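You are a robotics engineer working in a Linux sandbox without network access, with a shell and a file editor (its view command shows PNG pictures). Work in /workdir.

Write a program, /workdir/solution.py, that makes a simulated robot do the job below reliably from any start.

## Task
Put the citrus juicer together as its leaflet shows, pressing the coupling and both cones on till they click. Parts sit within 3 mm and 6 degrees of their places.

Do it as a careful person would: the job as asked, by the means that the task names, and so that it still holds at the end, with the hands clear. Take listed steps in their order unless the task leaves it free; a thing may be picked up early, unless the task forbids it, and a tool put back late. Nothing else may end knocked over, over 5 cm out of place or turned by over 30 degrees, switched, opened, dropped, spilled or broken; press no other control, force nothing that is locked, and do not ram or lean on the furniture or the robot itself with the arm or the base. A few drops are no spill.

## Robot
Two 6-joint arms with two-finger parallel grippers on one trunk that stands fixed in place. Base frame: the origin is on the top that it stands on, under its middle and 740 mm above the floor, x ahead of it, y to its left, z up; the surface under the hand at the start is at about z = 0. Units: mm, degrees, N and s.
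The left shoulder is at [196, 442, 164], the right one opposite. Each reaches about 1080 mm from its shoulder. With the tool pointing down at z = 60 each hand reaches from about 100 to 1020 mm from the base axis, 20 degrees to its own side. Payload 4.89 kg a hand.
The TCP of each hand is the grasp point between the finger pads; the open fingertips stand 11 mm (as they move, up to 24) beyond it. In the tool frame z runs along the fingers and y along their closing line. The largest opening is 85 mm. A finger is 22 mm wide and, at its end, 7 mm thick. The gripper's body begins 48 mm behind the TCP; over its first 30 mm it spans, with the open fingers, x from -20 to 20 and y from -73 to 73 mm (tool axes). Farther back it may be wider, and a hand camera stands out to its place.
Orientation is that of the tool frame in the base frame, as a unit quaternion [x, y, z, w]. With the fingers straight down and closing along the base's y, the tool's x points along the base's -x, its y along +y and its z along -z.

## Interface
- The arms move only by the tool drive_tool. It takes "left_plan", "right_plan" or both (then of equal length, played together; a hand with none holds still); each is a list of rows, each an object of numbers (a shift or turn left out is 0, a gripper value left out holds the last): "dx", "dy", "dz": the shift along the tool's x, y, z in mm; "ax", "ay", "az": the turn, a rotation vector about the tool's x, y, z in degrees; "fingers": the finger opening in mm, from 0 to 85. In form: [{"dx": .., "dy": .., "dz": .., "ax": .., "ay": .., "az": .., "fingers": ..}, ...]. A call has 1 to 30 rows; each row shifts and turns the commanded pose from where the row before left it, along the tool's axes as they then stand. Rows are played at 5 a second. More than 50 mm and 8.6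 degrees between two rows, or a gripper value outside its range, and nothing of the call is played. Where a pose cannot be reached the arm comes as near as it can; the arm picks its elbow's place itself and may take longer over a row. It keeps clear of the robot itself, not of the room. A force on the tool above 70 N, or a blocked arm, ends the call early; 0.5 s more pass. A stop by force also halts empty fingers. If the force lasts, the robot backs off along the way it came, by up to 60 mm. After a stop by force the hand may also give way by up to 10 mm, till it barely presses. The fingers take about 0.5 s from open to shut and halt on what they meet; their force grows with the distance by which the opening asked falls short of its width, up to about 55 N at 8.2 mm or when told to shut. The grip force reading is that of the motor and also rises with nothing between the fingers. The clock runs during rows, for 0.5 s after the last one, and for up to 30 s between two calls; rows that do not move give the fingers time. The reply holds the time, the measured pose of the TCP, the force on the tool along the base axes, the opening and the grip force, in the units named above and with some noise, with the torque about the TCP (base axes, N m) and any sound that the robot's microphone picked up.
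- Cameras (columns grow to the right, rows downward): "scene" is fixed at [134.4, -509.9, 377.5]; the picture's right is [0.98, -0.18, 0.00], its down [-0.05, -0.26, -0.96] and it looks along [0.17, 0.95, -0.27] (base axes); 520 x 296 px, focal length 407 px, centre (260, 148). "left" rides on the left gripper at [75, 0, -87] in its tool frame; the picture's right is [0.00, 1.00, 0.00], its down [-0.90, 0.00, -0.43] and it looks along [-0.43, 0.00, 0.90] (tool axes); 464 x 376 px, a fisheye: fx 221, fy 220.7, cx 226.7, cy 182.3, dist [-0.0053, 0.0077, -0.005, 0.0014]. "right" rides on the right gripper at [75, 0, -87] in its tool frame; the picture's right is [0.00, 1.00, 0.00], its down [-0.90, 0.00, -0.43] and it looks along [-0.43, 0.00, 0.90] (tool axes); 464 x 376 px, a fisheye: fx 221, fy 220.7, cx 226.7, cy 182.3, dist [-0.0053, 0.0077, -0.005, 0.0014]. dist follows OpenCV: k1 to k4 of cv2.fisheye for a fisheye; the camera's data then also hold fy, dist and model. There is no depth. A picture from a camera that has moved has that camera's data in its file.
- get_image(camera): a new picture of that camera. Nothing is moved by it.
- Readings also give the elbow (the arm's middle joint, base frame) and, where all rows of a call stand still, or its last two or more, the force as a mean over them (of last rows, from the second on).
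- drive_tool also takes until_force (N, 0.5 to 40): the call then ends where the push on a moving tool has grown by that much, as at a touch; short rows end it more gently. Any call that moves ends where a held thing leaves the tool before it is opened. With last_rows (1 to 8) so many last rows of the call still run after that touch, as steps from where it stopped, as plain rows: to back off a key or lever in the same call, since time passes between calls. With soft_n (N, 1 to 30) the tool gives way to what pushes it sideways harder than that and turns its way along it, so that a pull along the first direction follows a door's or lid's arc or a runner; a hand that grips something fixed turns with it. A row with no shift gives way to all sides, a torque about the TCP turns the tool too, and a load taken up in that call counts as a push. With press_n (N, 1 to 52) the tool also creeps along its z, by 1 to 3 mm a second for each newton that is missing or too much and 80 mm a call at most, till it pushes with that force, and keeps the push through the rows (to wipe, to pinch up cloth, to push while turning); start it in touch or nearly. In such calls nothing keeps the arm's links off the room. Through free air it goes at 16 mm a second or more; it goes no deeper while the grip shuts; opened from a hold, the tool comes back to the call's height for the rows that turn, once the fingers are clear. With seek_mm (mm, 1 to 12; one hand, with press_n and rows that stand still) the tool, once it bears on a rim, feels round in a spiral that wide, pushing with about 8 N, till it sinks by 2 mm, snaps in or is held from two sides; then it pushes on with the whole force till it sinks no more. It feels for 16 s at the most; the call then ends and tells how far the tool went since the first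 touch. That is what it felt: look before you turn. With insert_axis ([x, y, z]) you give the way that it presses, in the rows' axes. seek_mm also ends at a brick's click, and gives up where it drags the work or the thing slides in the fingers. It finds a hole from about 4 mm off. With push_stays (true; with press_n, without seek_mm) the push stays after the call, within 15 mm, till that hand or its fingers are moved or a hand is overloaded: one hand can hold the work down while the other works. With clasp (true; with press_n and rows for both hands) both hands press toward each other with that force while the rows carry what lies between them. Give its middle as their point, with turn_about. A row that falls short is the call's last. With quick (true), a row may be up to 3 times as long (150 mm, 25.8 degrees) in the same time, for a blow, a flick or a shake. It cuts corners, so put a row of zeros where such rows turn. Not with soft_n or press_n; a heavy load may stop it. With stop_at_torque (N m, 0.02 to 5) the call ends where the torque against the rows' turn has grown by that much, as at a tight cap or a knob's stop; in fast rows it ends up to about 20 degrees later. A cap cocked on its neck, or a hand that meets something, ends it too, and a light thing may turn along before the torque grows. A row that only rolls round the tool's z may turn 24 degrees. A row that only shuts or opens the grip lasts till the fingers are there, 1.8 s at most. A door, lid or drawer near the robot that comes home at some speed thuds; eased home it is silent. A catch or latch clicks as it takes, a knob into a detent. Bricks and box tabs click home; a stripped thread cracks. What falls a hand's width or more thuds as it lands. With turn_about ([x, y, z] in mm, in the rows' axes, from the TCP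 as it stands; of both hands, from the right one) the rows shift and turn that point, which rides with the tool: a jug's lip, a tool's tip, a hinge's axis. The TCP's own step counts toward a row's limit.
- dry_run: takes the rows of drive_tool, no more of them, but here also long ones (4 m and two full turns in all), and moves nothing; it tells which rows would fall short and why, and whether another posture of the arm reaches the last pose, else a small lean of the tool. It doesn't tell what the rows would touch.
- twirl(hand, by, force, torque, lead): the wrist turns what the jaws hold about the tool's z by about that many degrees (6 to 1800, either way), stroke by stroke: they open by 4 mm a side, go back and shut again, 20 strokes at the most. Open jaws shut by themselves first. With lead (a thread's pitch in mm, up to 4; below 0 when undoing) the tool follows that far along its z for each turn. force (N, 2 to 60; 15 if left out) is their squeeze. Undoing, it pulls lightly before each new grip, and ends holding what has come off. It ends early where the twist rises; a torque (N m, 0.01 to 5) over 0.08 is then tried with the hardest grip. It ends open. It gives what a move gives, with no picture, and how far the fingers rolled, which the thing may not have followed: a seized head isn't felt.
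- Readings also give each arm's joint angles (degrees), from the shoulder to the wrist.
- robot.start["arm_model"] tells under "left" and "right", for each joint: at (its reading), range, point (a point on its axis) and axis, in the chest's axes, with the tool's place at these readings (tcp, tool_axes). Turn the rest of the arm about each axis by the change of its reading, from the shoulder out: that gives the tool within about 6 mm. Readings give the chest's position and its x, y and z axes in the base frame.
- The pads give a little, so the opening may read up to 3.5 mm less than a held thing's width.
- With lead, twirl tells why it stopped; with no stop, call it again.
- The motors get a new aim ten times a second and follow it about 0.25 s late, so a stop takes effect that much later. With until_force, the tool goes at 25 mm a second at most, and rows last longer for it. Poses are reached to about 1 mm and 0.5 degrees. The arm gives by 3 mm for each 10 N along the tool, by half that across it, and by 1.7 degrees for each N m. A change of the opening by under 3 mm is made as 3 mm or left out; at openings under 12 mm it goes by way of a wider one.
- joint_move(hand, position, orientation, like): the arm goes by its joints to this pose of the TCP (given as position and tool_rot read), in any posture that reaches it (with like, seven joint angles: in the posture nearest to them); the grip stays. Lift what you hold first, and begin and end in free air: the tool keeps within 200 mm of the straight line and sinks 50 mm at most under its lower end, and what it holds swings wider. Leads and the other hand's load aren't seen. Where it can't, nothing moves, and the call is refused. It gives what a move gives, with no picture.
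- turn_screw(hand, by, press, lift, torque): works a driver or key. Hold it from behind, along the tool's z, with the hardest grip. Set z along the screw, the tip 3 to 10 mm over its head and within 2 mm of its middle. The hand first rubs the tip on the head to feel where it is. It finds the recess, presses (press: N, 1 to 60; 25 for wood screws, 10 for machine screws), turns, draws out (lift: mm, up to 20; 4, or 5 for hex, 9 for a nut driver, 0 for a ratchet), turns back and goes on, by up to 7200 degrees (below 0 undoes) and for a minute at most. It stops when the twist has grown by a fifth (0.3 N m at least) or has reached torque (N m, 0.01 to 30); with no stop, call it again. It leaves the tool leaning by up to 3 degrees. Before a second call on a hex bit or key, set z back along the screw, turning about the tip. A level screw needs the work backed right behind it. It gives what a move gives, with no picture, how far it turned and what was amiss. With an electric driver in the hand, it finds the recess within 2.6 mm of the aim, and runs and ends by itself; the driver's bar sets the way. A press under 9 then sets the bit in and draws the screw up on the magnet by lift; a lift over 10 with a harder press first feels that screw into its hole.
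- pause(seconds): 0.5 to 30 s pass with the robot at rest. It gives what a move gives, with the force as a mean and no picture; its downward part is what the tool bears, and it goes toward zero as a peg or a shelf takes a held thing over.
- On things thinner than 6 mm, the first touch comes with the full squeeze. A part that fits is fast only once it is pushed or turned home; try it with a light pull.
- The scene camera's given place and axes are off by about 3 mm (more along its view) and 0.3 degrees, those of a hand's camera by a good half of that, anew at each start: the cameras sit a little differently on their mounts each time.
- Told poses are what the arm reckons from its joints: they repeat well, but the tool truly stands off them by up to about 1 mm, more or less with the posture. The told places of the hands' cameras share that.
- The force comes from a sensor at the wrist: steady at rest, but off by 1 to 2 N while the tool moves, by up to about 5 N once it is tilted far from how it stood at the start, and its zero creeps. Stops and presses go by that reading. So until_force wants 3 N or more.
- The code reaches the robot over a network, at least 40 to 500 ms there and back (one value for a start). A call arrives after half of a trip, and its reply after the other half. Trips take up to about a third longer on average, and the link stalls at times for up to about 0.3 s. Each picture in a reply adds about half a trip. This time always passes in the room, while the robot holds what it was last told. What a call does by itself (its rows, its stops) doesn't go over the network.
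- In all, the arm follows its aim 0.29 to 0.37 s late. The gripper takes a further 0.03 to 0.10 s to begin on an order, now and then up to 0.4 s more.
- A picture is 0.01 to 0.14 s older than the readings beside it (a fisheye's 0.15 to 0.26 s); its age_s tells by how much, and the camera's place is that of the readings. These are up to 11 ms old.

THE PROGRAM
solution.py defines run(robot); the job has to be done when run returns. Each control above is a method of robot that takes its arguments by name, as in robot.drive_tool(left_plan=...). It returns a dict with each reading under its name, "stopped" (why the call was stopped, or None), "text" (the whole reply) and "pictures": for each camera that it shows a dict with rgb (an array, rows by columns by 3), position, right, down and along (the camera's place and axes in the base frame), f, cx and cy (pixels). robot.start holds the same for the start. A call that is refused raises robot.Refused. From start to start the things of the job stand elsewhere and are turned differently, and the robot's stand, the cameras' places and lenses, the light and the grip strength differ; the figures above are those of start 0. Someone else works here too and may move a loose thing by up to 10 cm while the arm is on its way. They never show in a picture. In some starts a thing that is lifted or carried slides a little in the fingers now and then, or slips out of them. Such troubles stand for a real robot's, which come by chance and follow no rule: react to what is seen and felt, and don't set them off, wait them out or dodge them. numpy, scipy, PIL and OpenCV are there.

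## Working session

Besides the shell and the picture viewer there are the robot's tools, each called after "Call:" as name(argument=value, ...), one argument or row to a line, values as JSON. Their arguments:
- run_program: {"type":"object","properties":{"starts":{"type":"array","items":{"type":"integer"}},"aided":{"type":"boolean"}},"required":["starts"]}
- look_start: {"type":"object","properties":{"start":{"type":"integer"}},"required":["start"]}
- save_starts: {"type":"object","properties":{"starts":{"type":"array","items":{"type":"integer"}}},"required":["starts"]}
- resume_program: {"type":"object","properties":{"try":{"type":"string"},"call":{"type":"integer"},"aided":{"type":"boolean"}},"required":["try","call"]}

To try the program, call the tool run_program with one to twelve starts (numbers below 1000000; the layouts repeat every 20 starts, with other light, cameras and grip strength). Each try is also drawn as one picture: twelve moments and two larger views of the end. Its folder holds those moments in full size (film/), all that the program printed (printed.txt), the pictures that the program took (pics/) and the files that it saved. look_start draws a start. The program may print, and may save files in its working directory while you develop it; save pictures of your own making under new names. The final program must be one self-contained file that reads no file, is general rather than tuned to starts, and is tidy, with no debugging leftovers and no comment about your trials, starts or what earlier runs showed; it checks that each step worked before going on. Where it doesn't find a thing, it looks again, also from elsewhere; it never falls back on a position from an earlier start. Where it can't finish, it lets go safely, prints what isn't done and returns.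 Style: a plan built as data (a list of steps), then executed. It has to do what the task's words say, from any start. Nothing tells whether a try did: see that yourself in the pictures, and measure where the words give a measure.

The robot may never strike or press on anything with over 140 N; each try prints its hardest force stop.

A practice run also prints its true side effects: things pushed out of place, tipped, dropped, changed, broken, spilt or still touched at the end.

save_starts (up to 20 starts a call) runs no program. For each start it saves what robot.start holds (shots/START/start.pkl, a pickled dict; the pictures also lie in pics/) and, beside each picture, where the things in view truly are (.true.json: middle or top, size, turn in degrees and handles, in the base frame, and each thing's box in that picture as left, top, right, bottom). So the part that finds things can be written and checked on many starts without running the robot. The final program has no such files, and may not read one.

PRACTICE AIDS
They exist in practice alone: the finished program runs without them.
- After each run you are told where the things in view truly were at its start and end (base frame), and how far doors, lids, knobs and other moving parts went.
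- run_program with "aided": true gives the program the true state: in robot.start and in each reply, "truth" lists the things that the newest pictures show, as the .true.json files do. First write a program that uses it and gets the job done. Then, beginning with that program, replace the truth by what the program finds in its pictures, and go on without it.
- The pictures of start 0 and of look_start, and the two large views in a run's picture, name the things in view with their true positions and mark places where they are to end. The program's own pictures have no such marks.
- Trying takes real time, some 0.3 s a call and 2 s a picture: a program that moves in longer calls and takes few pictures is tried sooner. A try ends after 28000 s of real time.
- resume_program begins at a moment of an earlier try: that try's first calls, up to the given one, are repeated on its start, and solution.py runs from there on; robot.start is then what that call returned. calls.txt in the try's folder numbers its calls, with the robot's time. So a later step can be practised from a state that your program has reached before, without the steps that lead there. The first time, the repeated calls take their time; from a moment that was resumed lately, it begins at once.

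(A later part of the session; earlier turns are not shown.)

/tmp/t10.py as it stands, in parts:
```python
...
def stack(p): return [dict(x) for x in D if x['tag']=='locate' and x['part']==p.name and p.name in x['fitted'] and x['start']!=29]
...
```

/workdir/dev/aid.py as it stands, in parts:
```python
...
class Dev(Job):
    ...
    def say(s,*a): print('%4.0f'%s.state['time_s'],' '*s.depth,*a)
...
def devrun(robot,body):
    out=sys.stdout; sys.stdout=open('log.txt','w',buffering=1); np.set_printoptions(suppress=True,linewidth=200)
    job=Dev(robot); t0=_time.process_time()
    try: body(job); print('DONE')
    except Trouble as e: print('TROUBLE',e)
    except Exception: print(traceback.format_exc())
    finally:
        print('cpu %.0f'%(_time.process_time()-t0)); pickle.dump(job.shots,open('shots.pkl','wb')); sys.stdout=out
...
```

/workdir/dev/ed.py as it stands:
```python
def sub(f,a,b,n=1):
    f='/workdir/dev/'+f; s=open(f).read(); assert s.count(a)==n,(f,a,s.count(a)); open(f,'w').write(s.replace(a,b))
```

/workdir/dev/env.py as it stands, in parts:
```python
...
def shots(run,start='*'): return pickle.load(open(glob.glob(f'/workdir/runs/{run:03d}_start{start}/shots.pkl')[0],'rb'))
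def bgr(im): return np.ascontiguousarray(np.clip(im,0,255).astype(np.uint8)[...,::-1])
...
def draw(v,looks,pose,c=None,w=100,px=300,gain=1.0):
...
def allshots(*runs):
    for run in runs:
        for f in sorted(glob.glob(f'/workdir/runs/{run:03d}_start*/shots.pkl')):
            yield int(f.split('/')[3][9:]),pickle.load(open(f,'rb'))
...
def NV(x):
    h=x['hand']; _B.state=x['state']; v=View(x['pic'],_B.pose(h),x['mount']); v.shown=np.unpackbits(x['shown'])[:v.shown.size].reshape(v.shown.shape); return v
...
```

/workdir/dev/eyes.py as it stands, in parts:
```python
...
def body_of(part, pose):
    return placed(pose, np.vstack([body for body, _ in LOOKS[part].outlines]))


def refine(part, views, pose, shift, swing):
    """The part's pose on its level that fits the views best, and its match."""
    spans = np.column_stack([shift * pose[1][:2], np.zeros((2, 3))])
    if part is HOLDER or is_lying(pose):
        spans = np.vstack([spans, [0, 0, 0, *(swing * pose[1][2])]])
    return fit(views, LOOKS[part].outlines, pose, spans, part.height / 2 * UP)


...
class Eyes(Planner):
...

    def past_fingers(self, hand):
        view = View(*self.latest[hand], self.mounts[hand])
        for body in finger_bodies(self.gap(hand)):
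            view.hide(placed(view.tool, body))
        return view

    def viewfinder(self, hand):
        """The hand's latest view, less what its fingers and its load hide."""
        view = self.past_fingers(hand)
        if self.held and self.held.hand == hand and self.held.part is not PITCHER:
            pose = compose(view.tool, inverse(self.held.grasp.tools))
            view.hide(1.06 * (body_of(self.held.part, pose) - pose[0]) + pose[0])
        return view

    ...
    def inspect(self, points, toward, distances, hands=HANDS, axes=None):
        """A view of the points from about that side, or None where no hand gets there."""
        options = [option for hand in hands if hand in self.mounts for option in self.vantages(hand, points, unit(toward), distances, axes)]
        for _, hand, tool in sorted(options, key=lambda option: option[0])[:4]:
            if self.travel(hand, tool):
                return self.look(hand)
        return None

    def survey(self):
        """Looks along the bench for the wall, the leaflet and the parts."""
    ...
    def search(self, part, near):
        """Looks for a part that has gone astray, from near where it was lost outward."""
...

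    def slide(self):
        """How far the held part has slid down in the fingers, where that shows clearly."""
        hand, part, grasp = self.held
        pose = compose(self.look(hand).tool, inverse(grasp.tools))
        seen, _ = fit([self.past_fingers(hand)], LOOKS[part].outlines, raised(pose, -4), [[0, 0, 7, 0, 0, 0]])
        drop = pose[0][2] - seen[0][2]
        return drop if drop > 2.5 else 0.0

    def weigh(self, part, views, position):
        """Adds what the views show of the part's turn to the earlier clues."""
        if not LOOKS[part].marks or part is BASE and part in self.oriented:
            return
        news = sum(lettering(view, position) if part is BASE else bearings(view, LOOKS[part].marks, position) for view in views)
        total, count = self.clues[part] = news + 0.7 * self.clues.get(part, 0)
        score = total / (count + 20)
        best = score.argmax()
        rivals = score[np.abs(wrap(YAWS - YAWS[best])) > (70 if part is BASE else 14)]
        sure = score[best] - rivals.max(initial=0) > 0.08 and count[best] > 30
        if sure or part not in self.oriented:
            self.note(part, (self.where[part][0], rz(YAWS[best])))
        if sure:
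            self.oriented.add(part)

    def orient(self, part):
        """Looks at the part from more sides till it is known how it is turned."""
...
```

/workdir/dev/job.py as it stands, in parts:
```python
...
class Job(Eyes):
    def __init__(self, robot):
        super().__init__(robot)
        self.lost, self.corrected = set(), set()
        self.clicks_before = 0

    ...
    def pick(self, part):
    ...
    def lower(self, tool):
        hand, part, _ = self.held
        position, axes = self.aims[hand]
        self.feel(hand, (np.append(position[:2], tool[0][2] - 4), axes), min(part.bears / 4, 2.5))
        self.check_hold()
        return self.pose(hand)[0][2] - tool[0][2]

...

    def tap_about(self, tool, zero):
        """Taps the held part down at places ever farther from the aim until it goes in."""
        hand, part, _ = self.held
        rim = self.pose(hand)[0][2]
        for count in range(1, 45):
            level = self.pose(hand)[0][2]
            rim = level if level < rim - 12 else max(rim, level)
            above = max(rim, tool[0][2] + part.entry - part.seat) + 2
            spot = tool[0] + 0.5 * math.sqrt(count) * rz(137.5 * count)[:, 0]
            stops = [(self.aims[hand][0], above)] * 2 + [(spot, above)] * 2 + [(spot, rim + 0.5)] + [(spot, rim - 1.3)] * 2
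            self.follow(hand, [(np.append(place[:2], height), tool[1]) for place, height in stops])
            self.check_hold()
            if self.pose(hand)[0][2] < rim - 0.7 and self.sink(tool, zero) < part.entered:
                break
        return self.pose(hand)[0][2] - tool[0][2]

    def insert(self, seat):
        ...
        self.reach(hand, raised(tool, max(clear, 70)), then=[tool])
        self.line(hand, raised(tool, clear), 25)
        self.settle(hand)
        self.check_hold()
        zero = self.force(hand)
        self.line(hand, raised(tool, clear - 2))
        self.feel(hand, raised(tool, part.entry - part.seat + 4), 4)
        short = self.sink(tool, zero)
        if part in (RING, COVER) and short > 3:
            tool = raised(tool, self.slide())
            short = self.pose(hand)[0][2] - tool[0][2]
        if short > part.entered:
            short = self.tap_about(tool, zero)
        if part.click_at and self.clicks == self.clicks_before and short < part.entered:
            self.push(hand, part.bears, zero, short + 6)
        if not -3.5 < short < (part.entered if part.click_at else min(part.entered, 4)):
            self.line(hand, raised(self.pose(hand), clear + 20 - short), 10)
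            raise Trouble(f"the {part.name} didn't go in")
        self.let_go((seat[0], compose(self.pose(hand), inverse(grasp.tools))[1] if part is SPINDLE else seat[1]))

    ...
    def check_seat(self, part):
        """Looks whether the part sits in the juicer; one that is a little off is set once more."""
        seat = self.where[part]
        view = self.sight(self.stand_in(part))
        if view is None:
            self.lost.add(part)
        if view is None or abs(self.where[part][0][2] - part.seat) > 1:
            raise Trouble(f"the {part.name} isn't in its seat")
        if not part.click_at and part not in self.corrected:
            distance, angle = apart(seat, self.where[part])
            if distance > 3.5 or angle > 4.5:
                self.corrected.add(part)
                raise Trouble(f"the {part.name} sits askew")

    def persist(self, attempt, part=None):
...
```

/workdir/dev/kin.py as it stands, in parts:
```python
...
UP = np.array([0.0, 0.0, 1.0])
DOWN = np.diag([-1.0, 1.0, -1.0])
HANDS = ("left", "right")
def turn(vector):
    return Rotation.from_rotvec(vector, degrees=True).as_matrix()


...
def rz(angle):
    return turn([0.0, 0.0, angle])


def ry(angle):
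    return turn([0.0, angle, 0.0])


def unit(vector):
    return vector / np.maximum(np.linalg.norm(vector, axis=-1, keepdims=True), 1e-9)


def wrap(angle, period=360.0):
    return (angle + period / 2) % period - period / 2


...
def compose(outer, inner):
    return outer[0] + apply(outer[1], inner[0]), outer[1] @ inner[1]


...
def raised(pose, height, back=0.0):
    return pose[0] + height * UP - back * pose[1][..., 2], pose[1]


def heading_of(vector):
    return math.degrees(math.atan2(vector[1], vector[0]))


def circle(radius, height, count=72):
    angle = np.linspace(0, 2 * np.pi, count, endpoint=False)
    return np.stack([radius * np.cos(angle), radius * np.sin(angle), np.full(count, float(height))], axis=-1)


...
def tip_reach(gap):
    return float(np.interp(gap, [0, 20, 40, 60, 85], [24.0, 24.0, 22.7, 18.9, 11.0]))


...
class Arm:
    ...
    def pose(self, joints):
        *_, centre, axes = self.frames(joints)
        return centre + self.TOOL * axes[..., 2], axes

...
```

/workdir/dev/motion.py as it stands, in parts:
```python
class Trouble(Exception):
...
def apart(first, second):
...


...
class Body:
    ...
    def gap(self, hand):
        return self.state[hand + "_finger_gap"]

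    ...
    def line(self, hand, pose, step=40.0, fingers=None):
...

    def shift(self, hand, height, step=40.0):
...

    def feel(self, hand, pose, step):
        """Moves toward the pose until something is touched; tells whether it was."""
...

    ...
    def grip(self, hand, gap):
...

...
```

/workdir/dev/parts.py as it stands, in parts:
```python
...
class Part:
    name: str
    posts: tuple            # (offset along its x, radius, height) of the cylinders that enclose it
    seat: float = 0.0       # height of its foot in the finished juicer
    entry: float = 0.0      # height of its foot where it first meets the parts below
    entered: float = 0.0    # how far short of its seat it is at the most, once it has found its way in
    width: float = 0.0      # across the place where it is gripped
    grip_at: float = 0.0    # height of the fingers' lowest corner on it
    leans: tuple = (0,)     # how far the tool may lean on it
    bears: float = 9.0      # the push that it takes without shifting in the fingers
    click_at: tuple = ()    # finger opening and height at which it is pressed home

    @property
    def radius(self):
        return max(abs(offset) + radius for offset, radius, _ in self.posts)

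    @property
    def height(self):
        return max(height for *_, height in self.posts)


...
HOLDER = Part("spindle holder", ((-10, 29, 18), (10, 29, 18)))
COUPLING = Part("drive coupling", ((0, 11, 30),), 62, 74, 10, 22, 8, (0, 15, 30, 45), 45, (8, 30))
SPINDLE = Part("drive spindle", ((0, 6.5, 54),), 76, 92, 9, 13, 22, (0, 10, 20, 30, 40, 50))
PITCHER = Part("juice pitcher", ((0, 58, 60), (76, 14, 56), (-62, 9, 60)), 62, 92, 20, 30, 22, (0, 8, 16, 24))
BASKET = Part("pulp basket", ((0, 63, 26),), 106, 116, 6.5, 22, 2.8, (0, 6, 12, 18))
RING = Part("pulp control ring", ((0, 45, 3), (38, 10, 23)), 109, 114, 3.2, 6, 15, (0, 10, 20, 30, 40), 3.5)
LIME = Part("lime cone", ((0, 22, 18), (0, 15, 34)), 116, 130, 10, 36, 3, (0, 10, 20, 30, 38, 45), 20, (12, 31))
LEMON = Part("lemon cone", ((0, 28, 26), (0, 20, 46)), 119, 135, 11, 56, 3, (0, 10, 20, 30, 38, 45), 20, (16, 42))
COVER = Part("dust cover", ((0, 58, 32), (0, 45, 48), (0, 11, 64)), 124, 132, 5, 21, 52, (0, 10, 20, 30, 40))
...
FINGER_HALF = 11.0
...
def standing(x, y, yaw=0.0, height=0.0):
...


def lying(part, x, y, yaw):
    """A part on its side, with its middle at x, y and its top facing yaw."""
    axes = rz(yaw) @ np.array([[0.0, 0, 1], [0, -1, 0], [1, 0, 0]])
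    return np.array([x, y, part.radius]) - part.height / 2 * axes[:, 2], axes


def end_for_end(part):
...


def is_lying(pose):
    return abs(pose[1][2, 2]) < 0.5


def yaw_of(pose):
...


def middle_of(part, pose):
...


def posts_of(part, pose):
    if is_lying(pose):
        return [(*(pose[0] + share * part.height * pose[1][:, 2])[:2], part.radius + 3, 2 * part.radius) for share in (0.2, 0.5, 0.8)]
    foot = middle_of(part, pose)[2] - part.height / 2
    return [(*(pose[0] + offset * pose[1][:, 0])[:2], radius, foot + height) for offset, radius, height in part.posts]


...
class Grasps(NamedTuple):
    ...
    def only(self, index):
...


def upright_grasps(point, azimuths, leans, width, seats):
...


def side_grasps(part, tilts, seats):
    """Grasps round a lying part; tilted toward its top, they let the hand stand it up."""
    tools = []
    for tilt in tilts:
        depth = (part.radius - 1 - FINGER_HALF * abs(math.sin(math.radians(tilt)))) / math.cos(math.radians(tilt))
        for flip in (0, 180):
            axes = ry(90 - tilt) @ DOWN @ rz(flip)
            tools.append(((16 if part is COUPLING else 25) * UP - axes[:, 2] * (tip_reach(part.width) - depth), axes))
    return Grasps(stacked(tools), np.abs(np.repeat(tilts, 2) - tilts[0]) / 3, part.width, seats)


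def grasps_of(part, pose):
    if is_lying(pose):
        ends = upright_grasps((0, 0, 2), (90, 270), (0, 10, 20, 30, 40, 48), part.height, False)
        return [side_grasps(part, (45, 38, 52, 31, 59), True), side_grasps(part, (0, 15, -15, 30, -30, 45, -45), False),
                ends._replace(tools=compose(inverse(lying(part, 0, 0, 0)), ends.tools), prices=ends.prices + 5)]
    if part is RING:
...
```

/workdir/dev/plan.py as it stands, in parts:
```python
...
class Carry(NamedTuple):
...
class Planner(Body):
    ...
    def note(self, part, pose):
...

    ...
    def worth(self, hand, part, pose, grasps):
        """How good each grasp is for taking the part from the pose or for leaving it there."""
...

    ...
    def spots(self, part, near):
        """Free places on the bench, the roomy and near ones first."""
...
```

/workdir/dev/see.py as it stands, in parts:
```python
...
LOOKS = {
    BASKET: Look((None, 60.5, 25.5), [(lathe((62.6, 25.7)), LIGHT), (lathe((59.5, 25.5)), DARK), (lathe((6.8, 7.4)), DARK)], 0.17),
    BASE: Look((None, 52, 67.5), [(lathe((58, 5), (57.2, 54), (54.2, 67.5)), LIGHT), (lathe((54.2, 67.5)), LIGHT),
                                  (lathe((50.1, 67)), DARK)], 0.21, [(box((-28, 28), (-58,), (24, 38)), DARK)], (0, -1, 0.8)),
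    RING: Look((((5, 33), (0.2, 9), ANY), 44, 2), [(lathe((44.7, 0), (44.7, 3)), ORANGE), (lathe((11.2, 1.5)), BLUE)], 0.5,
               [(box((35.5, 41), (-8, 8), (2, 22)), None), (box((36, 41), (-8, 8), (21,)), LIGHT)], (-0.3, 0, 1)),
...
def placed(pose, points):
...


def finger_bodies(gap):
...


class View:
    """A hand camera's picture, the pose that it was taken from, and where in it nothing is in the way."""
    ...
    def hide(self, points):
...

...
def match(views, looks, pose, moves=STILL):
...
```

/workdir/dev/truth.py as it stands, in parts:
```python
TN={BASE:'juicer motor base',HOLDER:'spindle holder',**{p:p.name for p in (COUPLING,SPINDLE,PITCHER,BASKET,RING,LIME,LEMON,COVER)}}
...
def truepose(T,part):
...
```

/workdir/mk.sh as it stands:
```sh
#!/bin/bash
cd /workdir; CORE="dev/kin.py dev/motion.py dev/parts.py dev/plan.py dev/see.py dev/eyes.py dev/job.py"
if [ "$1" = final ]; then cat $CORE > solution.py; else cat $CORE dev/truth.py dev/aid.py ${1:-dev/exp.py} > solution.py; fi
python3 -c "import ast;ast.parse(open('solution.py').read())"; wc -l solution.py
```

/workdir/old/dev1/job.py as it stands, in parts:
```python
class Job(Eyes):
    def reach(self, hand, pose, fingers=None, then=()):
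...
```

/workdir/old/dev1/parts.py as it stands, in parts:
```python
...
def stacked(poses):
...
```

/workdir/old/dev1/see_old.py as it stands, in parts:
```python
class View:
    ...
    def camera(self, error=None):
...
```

```bash
cd /workdir && cat dev/truth.py dev/exp.py && cat > /tmp/e2.py <<'E'
exec(open('/workdir/dev/ed.py').read())
sub('eyes.py','''    def past_fingers(self, hand):
        view = View(*self.latest[hand], self.mounts[hand])
        for body in finger_bodies(self.gap(hand)):
            view.hide(placed(view.tool, body))
        return view

    def viewfinder(self, hand):
        """The hand's latest view, less what its fingers and its load hide."""
        view = self.past_fingers(hand)
''','''    def viewfinder(self, hand):
        """The hand's latest view, less what its fingers and its load hide."""
        view = View(*self.latest[hand], self.mounts[hand])
        for body in finger_bodies(self.gap(hand)):
            view.hide(placed(view.tool, body))
''')
s=open('/workdir/dev/eyes.py').read(); a=s.index('    def slide(self):'); b=s.index('    def weigh(')
open('/workdir/dev/eyes.py','w').write(s[:a]+s[b:])
sub('job.py','''        if part in (RING, COVER) and short > 3:
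            tool = raised(tool, self.slide())
            short = self.pose(hand)[0][2] - tool[0][2]
        if short > part.entered:
''','''        if part in (RING, COVER) and short > 3:
            tool = raised(tool, self.slide(tool))
            short = self.pose(hand)[0][2] - tool[0][2]
        if short > part.entered:
''')
sub('job.py','''    def tap_about(self, tool, zero):''','''    def slide(self, tool):
        """How far the held part has slid down in the fingers, felt by touching it down on the rim beside its seat."""
        hand, part, _ = self.held
        depth = part.entry - part.seat
        self.shift(hand, depth + 2, 5)
        self.line(hand, (self.aims[hand][0] + 4 * unit(tool[1][:, 1]), tool[1]))
        return max(self.lower(tool) - depth, 0)

    def tap_about(self, tool, zero):''')
sub('job.py','for count in range(1, 45):','for count in range(part not in (RING, COVER), 45):')
sub('job.py','''        if not part.click_at and part not in self.corrected:
            distance, angle = apart(seat, self.where[part])
            if distance > 3.5 or angle > 4.5:
                self.corrected.add(part)
                raise Trouble(f"the {part.name} sits askew")
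''','''        distance, angle = apart(seat, self.where[part])
        if not part.click_at and max(distance - 3.5, angle - 3) > 1.5 * self.corrections.count(part):
            self.corrections.append(part)
            raise Trouble(f"the {part.name} sits askew")
''')
sub('job.py','self.lost, self.corrected = set(), set()','self.lost, self.corrections = set(), []')
sub('job.py','one that is a little off is set once more','one that is a little off is set anew')
E
python3 /tmp/e2.py && cat > dev/exp_topple.py <<'E'

def topple(job,part,tilt):
    job.orient(part); pose=job.where[part]; G=grasps_of(part,pose)[0]
    body=np.vstack([body_of(part,standing(0,0)),circle(6.5,20)])
    lean=np.degrees(np.arccos(np.minimum(1,-G.tools[1][:,2,2])))
    for hand in HANDS[::1 if pose[0][1]>100 else -1]:
        w=job.worth(hand,part,pose,G)
        for i in [i for i in np.argsort(-w) if w[i]>-np.inf and lean[i]>lean.max()-1][:6]:
            g=G.only(i); y=g.tools[1][:,1]
            for spot in job.spots(part,np.array([330,job.room.wall-450,0]))[:24:3]:
                for yaw in job.random.permutation(12)*30:
                    for sign in (1,-1):
                        R=rz(yaw)@turn(sign*tilt*y); m=R@(part.height/2*UP)
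                        rest=(np.array([spot[0]-m[0],spot[1]-m[1],-(body@R.T)[:,2].min()]),R)
                        if job.worth(hand,part,rest,g.only(None))[0]>-np.inf:
                            job.choose=lambda p:Carry(hand,g,rest,False)
                            try: job.pick(part)
                            finally: del job.choose
                            tool=compose(rest,g.tools); job.reach(hand,raised(tool,110),then=[tool]); job.line(hand,raised(tool,25),25); job.feel(hand,raised(tool,-4),2)
                            job.grip(hand,g.width+14); job.loads[hand],job.held=(),None
                            job.line(hand,raised(job.aims[hand],25,60),12); job.shift(hand,60,25)
                            job.note(part,standing(*spot)); job.say('TOPPLED',part.name,spot,'top toward %.0f'%heading_of(R[:,2])); return spot
    job.say('CANNOT TOPPLE',part.name)
def body(job):
    job.survey()
    for part,tilt in ((SPINDLE,90),(LIME,100),(LEMON,100),(RING,100)):
        try:
            spot=topple(job,part,tilt)
            if spot is None: continue
            job.stack.append('fallen:'+part.name)
            job.inspect(np.append(spot,0)+circle(80,0),UP,(250,340))
            t=job.T[TN[part]]; c=np.array(t['centre']); job.say(t); job.note(part,standing(*c[:2]))
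            a=job.random.uniform(0,360)
            for k in range(3): job.inspect(c+circle(30,0),UP+0.45*rz(a+120*k)[:,0],(140,200))
            job.stack.pop()
        except Trouble as e:
            job.say('Trying',e)
            if job.held:
                job.grip(job.held.hand,60); job.loads[job.held.hand],job.held=(),None
def run(robot): devrun(robot,body)
E
./mk.sh dev/exp_topple.py
```

```text
TN={BASE:'juicer motor base',HOLDER:'spindle holder',**{p:p.name for p in (COUPLING,SPINDLE,PITCHER,BASKET,RING,LIME,LEMON,COVER)}}
LOOSE=(COUPLING,SPINDLE,PITCHER,BASKET,RING,LIME,LEMON,COVER)
def truepose(T,part):
    t=T[TN[part]]; c=np.array(t['centre'],float)
    if part in (COUPLING,SPINDLE) and 45<t['tilt']<135: return lying(part,c[0],c[1],t['yaw'])
    if part is PITCHER: c-=9.4*rz(t['yaw'])[:,0]
    z=c[2]-part.height/2
    if abs(z)<1.1: z=0
    return standing(c[0],c[1],t['yaw'],z)
def run(robot): devrun(robot,whole)
1673 solution.py
```

Call:
run_program(
  starts=[15,16,17,18],
  aided=true,
)

```text
start 15: the program ran to its end; ended at 163 s after 105 calls; force stops 0; side effects: none; picture: runs/027_start15/film.png
truly, at the start (base frame, mm): juicer motor base middle [354.0, 190.0, 37.0], turned -95.0 degrees; drive spindle middle [310.0, 314.0, 31.0], turned -92.0 degrees; juice pitcher middle [416.0, 432.0, 30.0], turned 96.0 degrees; pulp basket middle [383.0, -45.0, 13.0], turned 175.0 degrees; pulp control ring middle [145.0, 44.0, 12.0], turned 25.0 degrees; dust cover middle [223.0, 527.0, 32.0], turned -22.0 degrees; drive coupling middle [257.0, 187.0, 11.0], turned 63.0 degrees; lime cone middle [485.0, 84.0, 17.0], turned 73.0 degrees; lemon cone middle [480.0, 286.0, 23.0], turned -59.0 degrees; spindle holder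 middle [310.0, 314.0, 9.0], turned -92.0 degrees; citrus juicer leaflet middle [643.0, 174.0, 133.0], turned -91.0 degrees
truly, at the end (base frame, mm): juicer motor base middle [354.0, 190.0, 37.0], turned -95.0 degrees; drive spindle middle [292.0, 58.0, 7.0], turned -105.0 degrees; juice pitcher middle [416.0, 432.0, 30.0], turned 96.0 degrees; pulp basket middle [383.0, -45.0, 13.0], turned 175.0 degrees; pulp control ring middle [145.0, 44.0, 12.0], turned 25.0 degrees; dust cover middle [223.0, 527.0, 32.0], turned -22.0 degrees; drive coupling middle [257.0, 187.0, 11.0], turned 63.0 degrees; lime cone middle [485.0, 84.0, 17.0], turned 73.0 degrees; lemon cone middle [223.0, -70.0, 20.0], turned -167.0 degrees

start 16: the program ran to its end; ended at 341 s after 185 calls; force stops 0; side effects: none; picture: runs/027_start16/film.png
truly, at the start (base frame, mm): juicer motor base middle [402.0, 395.0, 37.0], turned 64.0 degrees; drive spindle middle [259.0, 546.0, 31.0], turned -83.0 degrees; juice pitcher middle [435.0, 566.0, 30.0], turned -10.0 degrees; pulp basket middle [441.0, 194.0, 13.0], turned -89.0 degrees; pulp control ring middle [272.0, 116.0, 12.0], turned -82.0 degrees; dust cover middle [334.0, 759.0, 32.0], turned -105.0 degrees; drive coupling middle [259.0, 327.0, 11.0], turned -89.0 degrees; lime cone middle [152.0, 289.0, 17.0], turned -48.0 degrees; lemon cone middle [208.0, 414.0, 23.0], turned -17.0 degrees; spindle holder middle [259.0, 546.0, 9.0], turned -83.0 degrees; brass thumb nut middle [326.0, -125.0, 8.0], turned -90.0 degrees; brass thumb nut middle [271.0, -125.0, 8.0], turned -90.0 degrees; stand post middle [276.0, -197.0, 51.0], turned -90.0 degrees; glass vase middle [361.0, -255.0, 50.0], turned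 -90.0 degrees; glass vase middle [441.0, -255.0, 50.0], turned -90.0 degrees; stand post middle [276.0, -253.0, 51.0], turned -90.0 degrees
truly, at the end (base frame, mm): juicer motor base middle [402.0, 395.0, 37.0], turned 64.0 degrees; drive spindle middle [289.0, 452.0, 7.0], turned 165.0 degrees; juice pitcher middle [435.0, 566.0, 30.0], turned -10.0 degrees; pulp basket middle [441.0, 194.0, 13.0], turned -89.0 degrees; pulp control ring middle [297.0, 94.0, 3.0], turned -155.0 degrees; dust cover middle [334.0, 759.0, 32.0], turned -105.0 degrees; drive coupling middle [259.0, 327.0, 11.0], turned -89.0 degrees; lime cone middle [320.0, 242.0, 15.0], turned -56.0 degrees; lemon cone middle [248.0, 239.0, 20.0], turned -39.0 degrees; brass thumb nut middle [271.0, -125.0, 8.0], turned -90.0 degrees; brass thumb nut middle [326.0, -125.0, 8.0], turned -90.0 degrees; stand post middle [276.0, -197.0, 51.0], turned -90.0 degrees; post holder middle [276.0, -225.0, 10.0], turned -90.0 degrees; glass vase middle [361.0, -255.0, 50.0], turned -90.0 degrees; glass vase middle [441.0, -255.0, 50.0], turned -90.0 degrees

start 17: the program ran to its end; ended at 230 s after 144 calls; force stops 0; side effects: none; picture: runs/027_start17/film.png
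truly, at the start (base frame, mm): juicer motor base middle [408.0, 391.0, 37.0], turned 45.0 degrees; drive spindle middle [274.0, 549.0, 31.0], turned -87.0 degrees; juice pitcher middle [438.0, 620.0, 30.0], turned 5.0 degrees; pulp basket middle [449.0, 212.0, 13.0], turned -75.0 degrees; pulp control ring middle [265.0, 116.0, 12.0], turned -163.0 degrees; dust cover middle [136.0, 600.0, 32.0], turned 14.0 degrees; drive coupling middle [174.0, 366.0, 11.0], turned -150.0 degrees; lime cone middle [198.0, 243.0, 17.0], turned -19.0 degrees; lemon cone middle [276.0, 366.0, 23.0], turned 88.0 degrees; brass thumb nut middle [326.0, -125.0, 8.0], turned -90.0 degrees; spindle holder middle [274.0, 549.0, 9.0], turned -87.0 degrees; brass thumb nut middle [271.0, -125.0, 8.0], turned -90.0 degrees; stand post middle [276.0, -197.0, 51.0], turned -90.0 degrees; glass vase middle [361.0, -255.0, 50.0], turned -90.0 degrees; glass vase middle [441.0, -255.0, 50.0], turned -90.0 degrees; stand post middle [276.0, -253.0, 51.0], turned -90.0 degrees
truly, at the end (base frame, mm): juicer motor base middle [469.0, 374.0, 37.0], turned 48.0 degrees; drive spindle middle [316.0, 269.0, 7.0], turned -13.0 degrees; juice pitcher middle [438.0, 620.0, 30.0], turned 5.0 degrees; pulp basket middle [449.0, 212.0, 13.0], turned -75.0 degrees; pulp control ring middle [285.0, 143.0, 3.0], turned 74.0 degrees; lime cone middle [198.0, 243.0, 17.0], turned -19.0 degrees; lemon cone middle [290.0, 459.0, 20.0], turned -106.0 degrees; brass thumb nut middle [271.0, -125.0, 8.0], turned -90.0 degrees; brass thumb nut middle [326.0, -125.0, 8.0], turned -90.0 degrees; stand post middle [276.0, -197.0, 51.0], turned -90.0 degrees; post holder middle [276.0, -225.0, 10.0], turned -90.0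 degrees; stand post middle [276.0, -253.0, 51.0], turned -90.0 degrees; glass vase middle [361.0, -255.0, 50.0], turned -90.0 degrees; glass vase middle [441.0, -255.0, 50.0], turned -90.0 degrees

start 18: the program ran to its end; ended at 291 s after 160 calls; force stops 0; side effects: none; picture: runs/027_start18/film.png
truly, at the start (base frame, mm): juicer motor base middle [162.0, 151.0, 37.0], turned -25.0 degrees; drive spindle middle [332.0, 275.0, 31.0], turned -115.0 degrees; juice pitcher middle [406.0, 153.0, 30.0], turned -5.0 degrees; pulp basket middle [438.0, -63.0, 13.0], turned -167.0 degrees; pulp control ring middle [284.0, -114.0, 12.0], turned -114.0 degrees; dust cover middle [481.0, 385.0, 32.0], turned 178.0 degrees; drive coupling middle [162.0, 3.0, 11.0], turned -3.0 degrees; lime cone middle [263.0, 10.0, 17.0], turned -82.0 degrees; lemon cone middle [206.0, 299.0, 23.0], turned -174.0 degrees; spindle holder middle [332.0, 275.0, 9.0], turned -115.0 degrees; citrus juicer leaflet middle [635.0, 74.0, 133.0], turned -88.0 degrees
truly, at the end (base frame, mm): juicer motor base middle [235.0, 194.0, 37.0], turned -25.0 degrees; drive spindle middle [291.0, 89.0, 7.0], turned -15.0 degrees; juice pitcher middle [406.0, 153.0, 30.0], turned -5.0 degrees; pulp basket middle [438.0, -63.0, 13.0], turned -167.0 degrees; pulp control ring middle [223.0, -113.0, 3.0], turned -48.0 degrees; dust cover middle [481.0, 385.0, 32.0], turned 178.0 degrees; drive coupling middle [162.0, 3.0, 11.0], turned -3.0 degrees; lime cone middle [263.0, 10.0, 17.0], turned -82.0 degrees; lemon cone middle [206.0, 299.0, 23.0], turned -174.0 degrees; spindle holder middle [332.0, 275.0, 9.0], turned -115.0 degrees; brass thumb nut middle [271.0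, -425.0, 8.0], turned -90.0 degrees; brass thumb nut middle [326.0, -425.0, 8.0], turned -90.0 degrees; citrus juicer leaflet middle [635.0, 74.0, 133.0], turned -88.0 degrees
```

```bash
cd /workdir && for s in 15 16 17 18; do echo == $s; grep -E "TOPPLE|Trying|STOPPED|'name'|Error|TROUBLE" runs/027_start$s/log.txt | cut -c1-230; done; cat > /tmp/h4.py <<'E'
exec(open('/workdir/dev/env.py').read())
rows=[]
for s,S in allshots(27):
    ims=[]
    for x in S:
        if x['tag'].startswith('fallen:drive spindle'):
            c=np.array(x['truth']['drive spindle']['centre']); ims.append(draw(NV(x),[],standing(0,0),c,w=90,px=280))
    while len(ims)<4: ims.append(np.zeros((280,280,3),np.uint8))
    rows.append(np.hstack(ims[:4]))
cv2.imwrite('/tmp/h4.png',np.vstack(rows))
E
python3 /tmp/h4.py
```

```text
== 15
  63  TOPPLED drive spindle [290.  60.] top toward 165
  68  {'name': 'drive spindle', 'centre': [292.0, 58.0, 7.0], 'size': [13.0, 13.0, 54.0], 'yaw': -105.0, 'tilt': 90, 'foot_top_z': [-2.0, 15.0]}
  90  CANNOT TOPPLE lime cone
 131  TOPPLED lemon cone [230. -60.] top toward -120
 137  {'name': 'lemon cone', 'centre': [223.0, -70.0, 20.0], 'size': [56.0, 56.0, 46.0], 'yaw': -167.0, 'tilt': 124, 'foot_top_z': [-25.0, 65.0]}
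 163  Trying the right arm finds no way
== 16
  90  TOPPLED drive spindle [290. 450.] top toward 75
  95  {'name': 'drive spindle', 'centre': [289.0, 452.0, 7.0], 'size': [13.0, 13.0, 54.0], 'yaw': 165.0, 'tilt': 90, 'foot_top_z': [-2.0, 15.0]}
 151  TOPPLED lime cone [320. 240.] top toward -15
 156  {'name': 'lime cone', 'centre': [320.0, 242.0, 15.0], 'size': [44.0, 44.0, 34.0], 'yaw': -56.0, 'tilt': 115, 'foot_top_z': [-17.0, 48.0]}
 235  TOPPLED lemon cone [230. 240.] top toward 15
 240  {'name': 'lemon cone', 'centre': [248.0, 239.0, 20.0], 'size': [56.0, 56.0, 46.0], 'yaw': -39.0, 'tilt': 121, 'foot_top_z': [-26.0, 66.0]}
 304  TOPPLED pulp control ring [290.  90.] top toward -60
 315  {'name': 'pulp control ring', 'centre': [297.0, 94.0, 3.0], 'size': [90.0, 90.0, 23.0], 'yaw': -155.0, 'tilt': 166, 'foot_top_z': [-19.0, 25.0]}
== 17
  81  TOPPLED drive spindle [320. 270.] top toward -105
  85  {'name': 'drive spindle', 'centre': [316.0, 269.0, 7.0], 'size': [13.0, 13.0, 54.0], 'yaw': -13.0, 'tilt': 90, 'foot_top_z': [-1.0, 15.0]}
 103  CANNOT TOPPLE lime cone
 141  TOPPLED lemon cone [290. 450.] top toward 60
 145  {'name': 'lemon cone', 'centre': [290.0, 459.0, 20.0], 'size': [56.0, 56.0, 46.0], 'yaw': -106.0, 'tilt': 123, 'foot_top_z': [-21.0, 60.0]}
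 204  TOPPLED pulp control ring [290. 150.] top toward -30
 208  {'name': 'pulp control ring', 'centre': [285.0, 143.0, 3.0], 'size': [90.0, 90.0, 23.0], 'yaw': 74.0, 'tilt': 166, 'foot_top_z': [-19.0, 25.0]}
== 18
  71  TOPPLED drive spindle [290.  90.] top toward -105
  81  {'name': 'drive spindle', 'centre': [291.0, 89.0, 7.0], 'size': [13.0, 13.0, 54.0], 'yaw': -15.0, 'tilt': 90, 'foot_top_z': [-1.0, 14.0]}
 104  CANNOT TOPPLE lime cone
 232  Trying the lemon cone keeps moving
 265  TOPPLED pulp control ring [ 230. -120.] top toward 60
 270  {'name': 'pulp control ring', 'centre': [223.0, -113.0, 3.0], 'size': [90.0, 90.0, 23.0], 'yaw': -48.0, 'tilt': 166, 'foot_top_z': [-19.0, 25.0]}
```

View /tmp/h4.png

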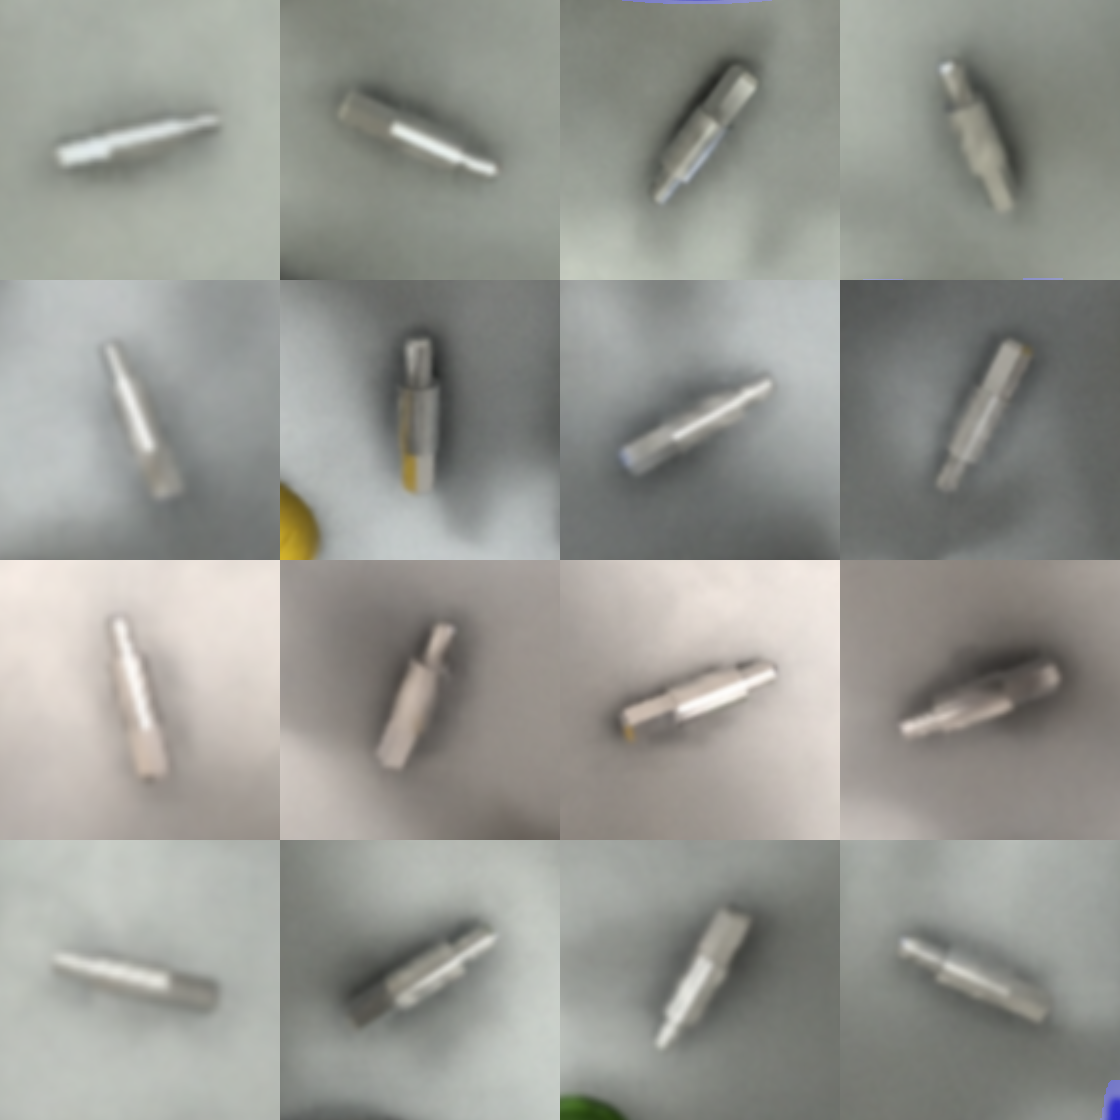

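```bash
cd /workdir && cat > /tmp/h4.py <<'E'
exec(open('/workdir/dev/env.py').read())
rows=[]
for name in ('lime cone','lemon cone','pulp control ring'):
  for s,S in allshots(27):
    ims=[]
    for x in S:
        if x['tag'].startswith('fallen:'+name):
            c=np.array(x['truth'][name]['centre']); ims.append(draw(NV(x),[],standing(0,0),c,w=130 if 'ring' in name else 90,px=170))
    if not ims: continue
    while len(ims)<4: ims.append(np.zeros((170,170,3),np.uint8))
    rows.append(np.hstack(ims[:4]))
if len(rows)%2: rows.append(rows[0]*0)
cv2.imwrite('/tmp/h4.png',np.vstack([np.hstack(rows[i:i+2]) for i in range(0,len(rows),2)]))
E
python3 /tmp/h4.py; python3 dev/lg.py 27 18 104 235 f | cut -c1-140 | head -24;  python3 dev/lg.py 27 15 140 170 f | cut -c1-200 | tail
```

```text
===== 18
104 CANNOT TOPPLE lime
104 pick lemon
121 track lemon F 0.35 at [203.4 300. 23. ] yaw 0 ERR [-2.6 1. 0. ] yaw 174
121 find lemon F at [203.4 300. 23. ] yaw 0 ERR [-2.6 1. 0. ] yaw 174
121 search lemon
129 find lemon T at [204.4 299.7 23. ] yaw 0 ERR [-1.6 0.7 0. ] yaw 174
137 track lemon F 0.39 at [204.4 299.7 23. ] yaw 0 ERR [-1.6 0.7 0. ] yaw 174
137 find lemon F at [204.4 299.7 23. ] yaw 0 ERR [-1.6 0.7 0. ] yaw 174
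137 search lemon
151 find lemon T at [206.6 297.8 23. ] yaw 0 ERR [0.6 -1.2 0. ] yaw 174
165 track lemon F 0.39 at [206.6 297.8 23. ] yaw 0 ERR [0.6 -1.2 0. ] yaw 174
165 find lemon F at [206.6 297.8 23. ] yaw 0 ERR [0.6 -1.2 0. ] yaw 174
165 search lemon
173 find lemon T at [204.3 298.8 23. ] yaw 0 ERR [-1.7 -0.2 0. ] yaw 174
180 track lemon F 0.39 at [204.3 298.8 23. ] yaw 0 ERR [-1.7 -0.2 0. ] yaw 174
180 find lemon F at [204.3 298.8 23. ] yaw 0 ERR [-1.7 -0.2 0. ] yaw 174
180 search lemon
189 find lemon T at [204.8 299.7 23. ] yaw 0 ERR [-1.2 0.7 0. ] yaw 174
197 track lemon F 0.41 at [204.8 299.7 23. ] yaw 0 ERR [-1.2 0.7 0. ] yaw 174
197 find lemon F at [204.8 299.7 23. ] yaw 0 ERR [-1.2 0.7 0. ] yaw 174
197 search lemon
211 find lemon T at [206.4 297.6 23. ] yaw 0 ERR [0.4 -1.4 0. ] yaw 174
224 track lemon F 0.38 at [206.4 297.6 23. ] yaw 0 ERR [0.4 -1.4 0. ] yaw 174
===== 15
158 pick ring
163 NOROUTE right [75. -12. 67. 55. 90. 0.] [75. 29. 88. 84. 114. 148.] [[14.0, 52.0], [567.0, 116.0]] other [60.2 -11.8 66.8 55.1 90. 0.5]
163 make_room NO ROOM
163 Trying the right arm finds no way
163 DONE
163 cpu 13
```

View /tmp/h4.png

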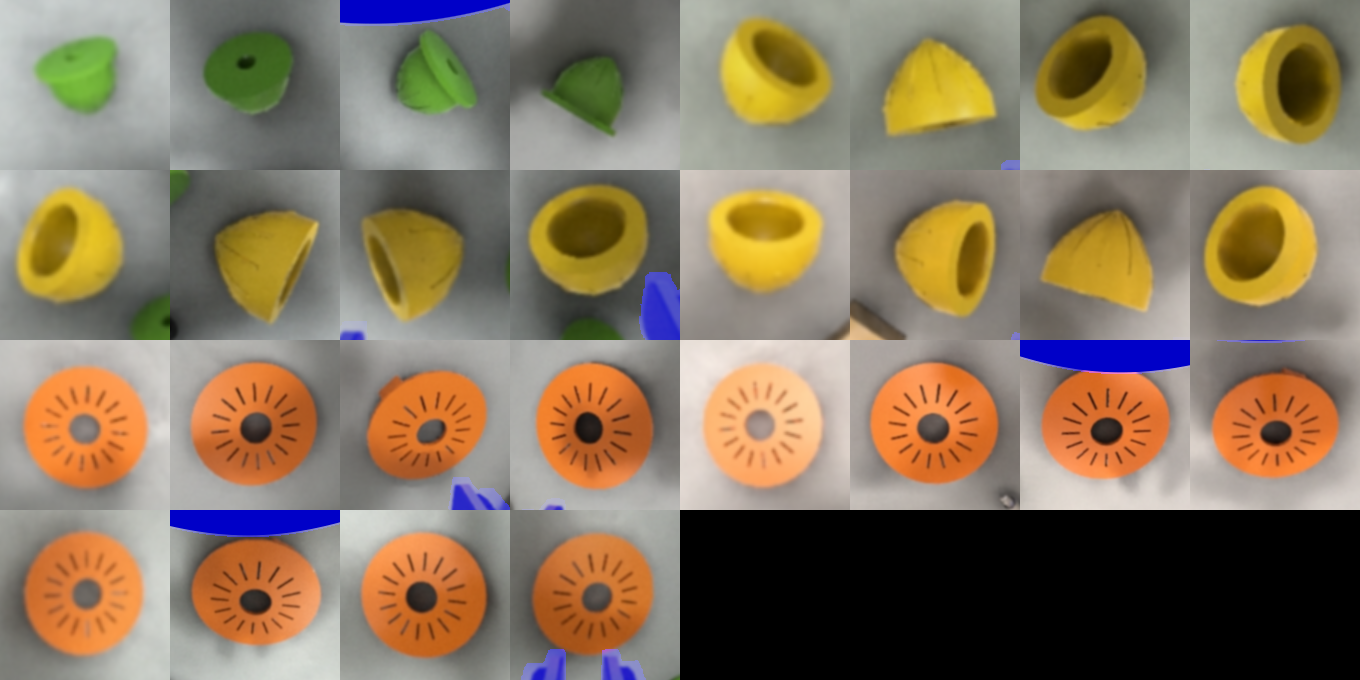

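```bash
cd /workdir && cat > /tmp/h5.py <<'E'
exec(open('/workdir/dev/env.py').read())
S=shots(27,18)
X=[x for x in S if x['tag']=='pick:lemon'][:2]
ims=[]
for x in X[:1]:
    v=NV(x); im=bgr(v.rgb); im[v.shown==0,0]=200; ims.append(im); ims.append(draw(v,LOOKS[LEMON].outlines,truepose(x['truth'],LEMON),w=120,px=376)); print(v.camera[0],v.tool[0],x['truth']['juicer motor base'])
cv2.imwrite('/tmp/h4.png',np.hstack(ims))
E
python3 /tmp/h5.py
```

```text
[306.7112742  193.32182775 110.20595505] [229.  273.3 100.9] {'name': 'juicer motor base', 'centre': [235.0, 194.0, 37.0], 'size': [116.0, 116.0, 74.0], 'yaw': -25.0, 'tilt': 0, 'foot_top_z': [0.0, 74.0]}
```

View /tmp/h4.png

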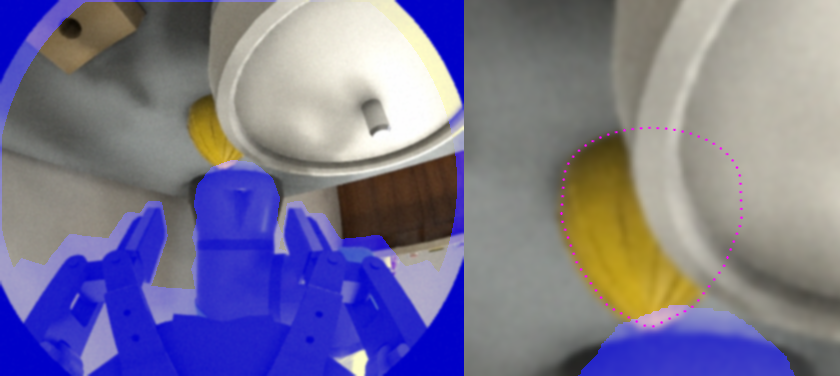

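```bash
cd /workdir && cat > /tmp/e3.py <<'E'
exec(open('/workdir/dev/ed.py').read())
sub('parts.py','''    click_at: tuple = ()    # finger opening and height at which it is pressed home
''','''    click_at: tuple = ()    # finger opening and height at which it is pressed home
    lies: tuple = ()        # its tilt and the height of its middle when it has fallen over
    rights: tuple = ()      # tilts from which it rocks back onto its foot
''')
sub('parts.py','(0, 15, 30, 45), 45, (8, 30))','(0, 15, 30, 45), 45, (8, 30), (90, 11))')
sub('parts.py','(0, 10, 20, 30, 40, 50))','(0, 10, 20, 30, 40, 50), lies=(90, 6.5))')
sub('parts.py','(0, 10, 20, 30, 40), 3.5)','(0, 10, 20, 30, 40), 3.5, (), (166, 3), (62, 74, -74))')
sub('parts.py','20, (12, 31))','20, (12, 31), (115, 15), (30, 42))')
sub('parts.py','20, (16, 42))','20, (16, 42), (122, 20), (25, 38))')
sub('parts.py','''    """A part on its side, with its middle at x, y and its top facing yaw."""
    axes = rz(yaw) @ np.array([[0.0, 0, 1], [0, -1, 0], [1, 0, 0]])
    return np.array([x, y, part.radius]) - part.height / 2 * axes[:, 2], axes
''','''    """A part that has fallen over, with its middle at x, y and its top facing yaw."""
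    tilt, height = part.lies
    axes = rz(yaw) @ ry(tilt) @ rz(180)
    return np.array([x, y, height]) - part.height / 2 * axes[:, 2], axes


def tilted(part, x, y, yaw, tilt):
    """A part on the edge of its foot, from where it comes to stand at x, y."""
    edge = np.array([math.copysign(part.posts[0][1], tilt), 0, 0])
    return compose(standing(x, y, yaw), (edge - ry(tilt) @ edge, ry(tilt) @ rz(180)))
''')
sub('parts.py','return abs(pose[1][2, 2]) < 0.5','return abs(pose[1][2, 2]) < 0.985')
sub('parts.py','''    if is_lying(pose):
        return [(*(pose[0] + share * part.height * pose[1][:, 2])[:2], part.radius + 3, 2 * part.radius) for share in (0.2, 0.5, 0.8)]
''','''    if is_lying(pose):
        top = pose[0][2] + part.radius * math.hypot(*pose[1][2, :2])
        return [(*(pose[0] + share * part.height * pose[1][:, 2])[:2], part.radius + 3, top) for share in (0.2, 0.5, 0.8)]
''')
sub('parts.py','''def side_grasps(part, tilts, seats):
    """Grasps round a lying part; tilted toward its top, they let the hand stand it up."""
    tools = []
    for tilt in tilts:
        depth = (part.radius - 1 - FINGER_HALF * abs(math.sin(math.radians(tilt)))) / math.cos(math.radians(tilt))
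        for flip in (0, 180):
            axes = ry(90 - tilt) @ DOWN @ rz(flip)
            tools.append(((16 if part is COUPLING else 25) * UP - axes[:, 2] * (tip_reach(part.width) - depth), axes))
    return Grasps(stacked(tools), np.abs(np.repeat(tilts, 2) - tilts[0]) / 3, part.width, seats)


def grasps_of(part, pose):
    if is_lying(pose):
        ends = upright_grasps((0, 0, 2), (90, 270), (0, 10, 20, 30, 40, 48), part.height, False)
        return [side_grasps(part, (45, 38, 52, 31, 59), True), side_grasps(part, (0, 15, -15, 30, -30, 45, -45), False),
''','''def side_grasps(part, height, tilts, seats):
    """Grasps round a lying part; tilted toward its top, they let the hand stand it up."""
    tools, width = [], 2 * part.radius
    for tilt in tilts:
        depth = min((part.radius - 1 - FINGER_HALF * abs(math.sin(math.radians(tilt)))) / math.cos(math.radians(tilt)), 8)
        for flip in (0, 180):
            axes = ry(90 - tilt) @ DOWN @ rz(flip)
            tools.append((height * UP - axes[:, 2] * (tip_reach(width) - depth), axes))
    return Grasps(stacked(tools), np.abs(np.repeat(tilts, 2) - tilts[0]) / 3, width, seats)


def grasps_of(part, pose):
    if is_lying(pose) and part is RING:
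        sides = [upright_grasps((0, y, part.height - 6), (0, 180), (45, 55, 65), 35, False) for y in (-27, 27)]
        return [side._replace(tools=compose(end_for_end(part), side.tools)) for side in sides]
    if is_lying(pose) and part.rights:
        return [side_grasps(part, 7, (10, 20, 0, 30, -10), False)]
    if is_lying(pose):
        ends = upright_grasps((0, 0, 2), (90, 270), (0, 10, 20, 30, 40, 48), part.height, False)
        height = 16 if part is COUPLING else 26
        return [side_grasps(part, height, (45, 38, 52, 31, 59), True), side_grasps(part, height, (0, 15, -15, 30, -30, 45, -45), False),
''')
E
python3 /tmp/e3.py; cat > /tmp/h6.py <<'E'
exec(open('/workdir/dev/env.py').read())
import re
D=[]
for s,S in allshots(27):
    log=open(f'/workdir/runs/027_start{s}/log.txt').read()
    for P in (SPINDLE,LIME,LEMON,RING):
        X=[x for x in S if x['tag'].startswith('fallen:'+P.name)]
        if X:
            t=X[-1]['truth'][P.name]; yaw=t['yaw']-90 if P is SPINDLE else t['yaw'] if P is RING else None
            D.append((s,P,[NV(x) for x in X],t,yaw,float(re.search(P.name+r'.*top toward (\S+)',log).group(1))))
if __name__=='__main__':
  for s,P,Vs,t,yaw,y0 in D:
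    if P is SPINDLE: continue
    c=np.array(t['centre'])
    for name,views in (('far',Vs[:1]),('near',Vs[1:])):
        up=refine(P,views,standing(c[0],c[1]),8,35)
        L=sorted([refine(P,views,lying(P,c[0]+2,c[1]-2,a),8,35) for a in range(0,360,60)],key=lambda e:-e[1])
        p,sc=L[0]; other=max([b for a,b in L if abs(wrap(yaw_of(a)-yaw_of(p)))>40])
        print(s,P.name,name,'upright %.2f lying %.2f rival %.2f'%(up[1],sc,other),'err',(middle_of(P,p)-c).round(1),'yaw %.0f'%yaw_of(p),yaw,y0,[round(float(match([v],LOOKS[P].outlines,p)[0]),2) for v in views])
E
python3 /tmp/h6.py
```

```text
15 lemon cone far upright 0.66 lying 0.83 rival 0.68 err [-1.  -1.1 -0. ] yaw -116 None -120.0 [0.83]
15 lemon cone near upright 0.30 lying 0.85 rival 0.37 err [-0.6 -0.6  0. ] yaw -116 None -120.0 [0.81, 0.8, 0.82]
16 lime cone far upright 0.48 lying 0.81 rival 0.70 err [-0.4 -0.  -0. ] yaw -17 None -15.0 [0.81]
16 lime cone near upright 0.36 lying 0.79 rival 0.37 err [-0.8  0.3  0. ] yaw -17 None -15.0 [0.79, 0.72, 0.7]
16 lemon cone far upright 0.63 lying 0.83 rival 0.64 err [ 0.3 -0.  -0. ] yaw 23 None 15.0 [0.83]
16 lemon cone near upright 0.38 lying 0.84 rival 0.39 err [0.  0.2 0. ] yaw 23 None 15.0 [0.76, 0.8, 0.84]
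16 pulp control ring far upright 0.65 lying 0.90 rival 0.88 err [-0.3  1.5 -0. ] yaw -172 -155.0 -60.0 [0.9]
16 pulp control ring near upright 0.37 lying 0.85 rival 0.49 err [-0.4  1.   0. ] yaw -162 -155.0 -60.0 [0.83, 0.81, 0.84]
17 lemon cone far upright 0.65 lying 0.83 rival 0.54 err [ 0.7 -0.5 -0. ] yaw 50 None 60.0 [0.83]
17 lemon cone near upright 0.34 lying 0.83 rival 0.29 err [0.8 0.3 0. ] yaw 50 None 60.0 [0.8, 0.76, 0.83]
17 pulp control ring far upright 0.64 lying 0.84 rival 0.82 err [ 0.1 -0.6 -0. ] yaw 61 74.0 -30.0 [0.84]
17 pulp control ring near upright 0.39 lying 0.85 rival 0.52 err [ 0.1 -0.5  0. ] yaw 69 74.0 -30.0 [0.82, 0.82, 0.83]
18 pulp control ring far upright 0.76 lying 0.90 rival 0.84 err [ 0.9 -2.   0. ] yaw -58 -48.0 60.0 [0.9]
18 pulp control ring near upright 0.44 lying 0.85 rival 0.62 err [ 0.2 -1.3  0. ] yaw -50 -48.0 60.0 [0.8, 0.83, 0.87]
```

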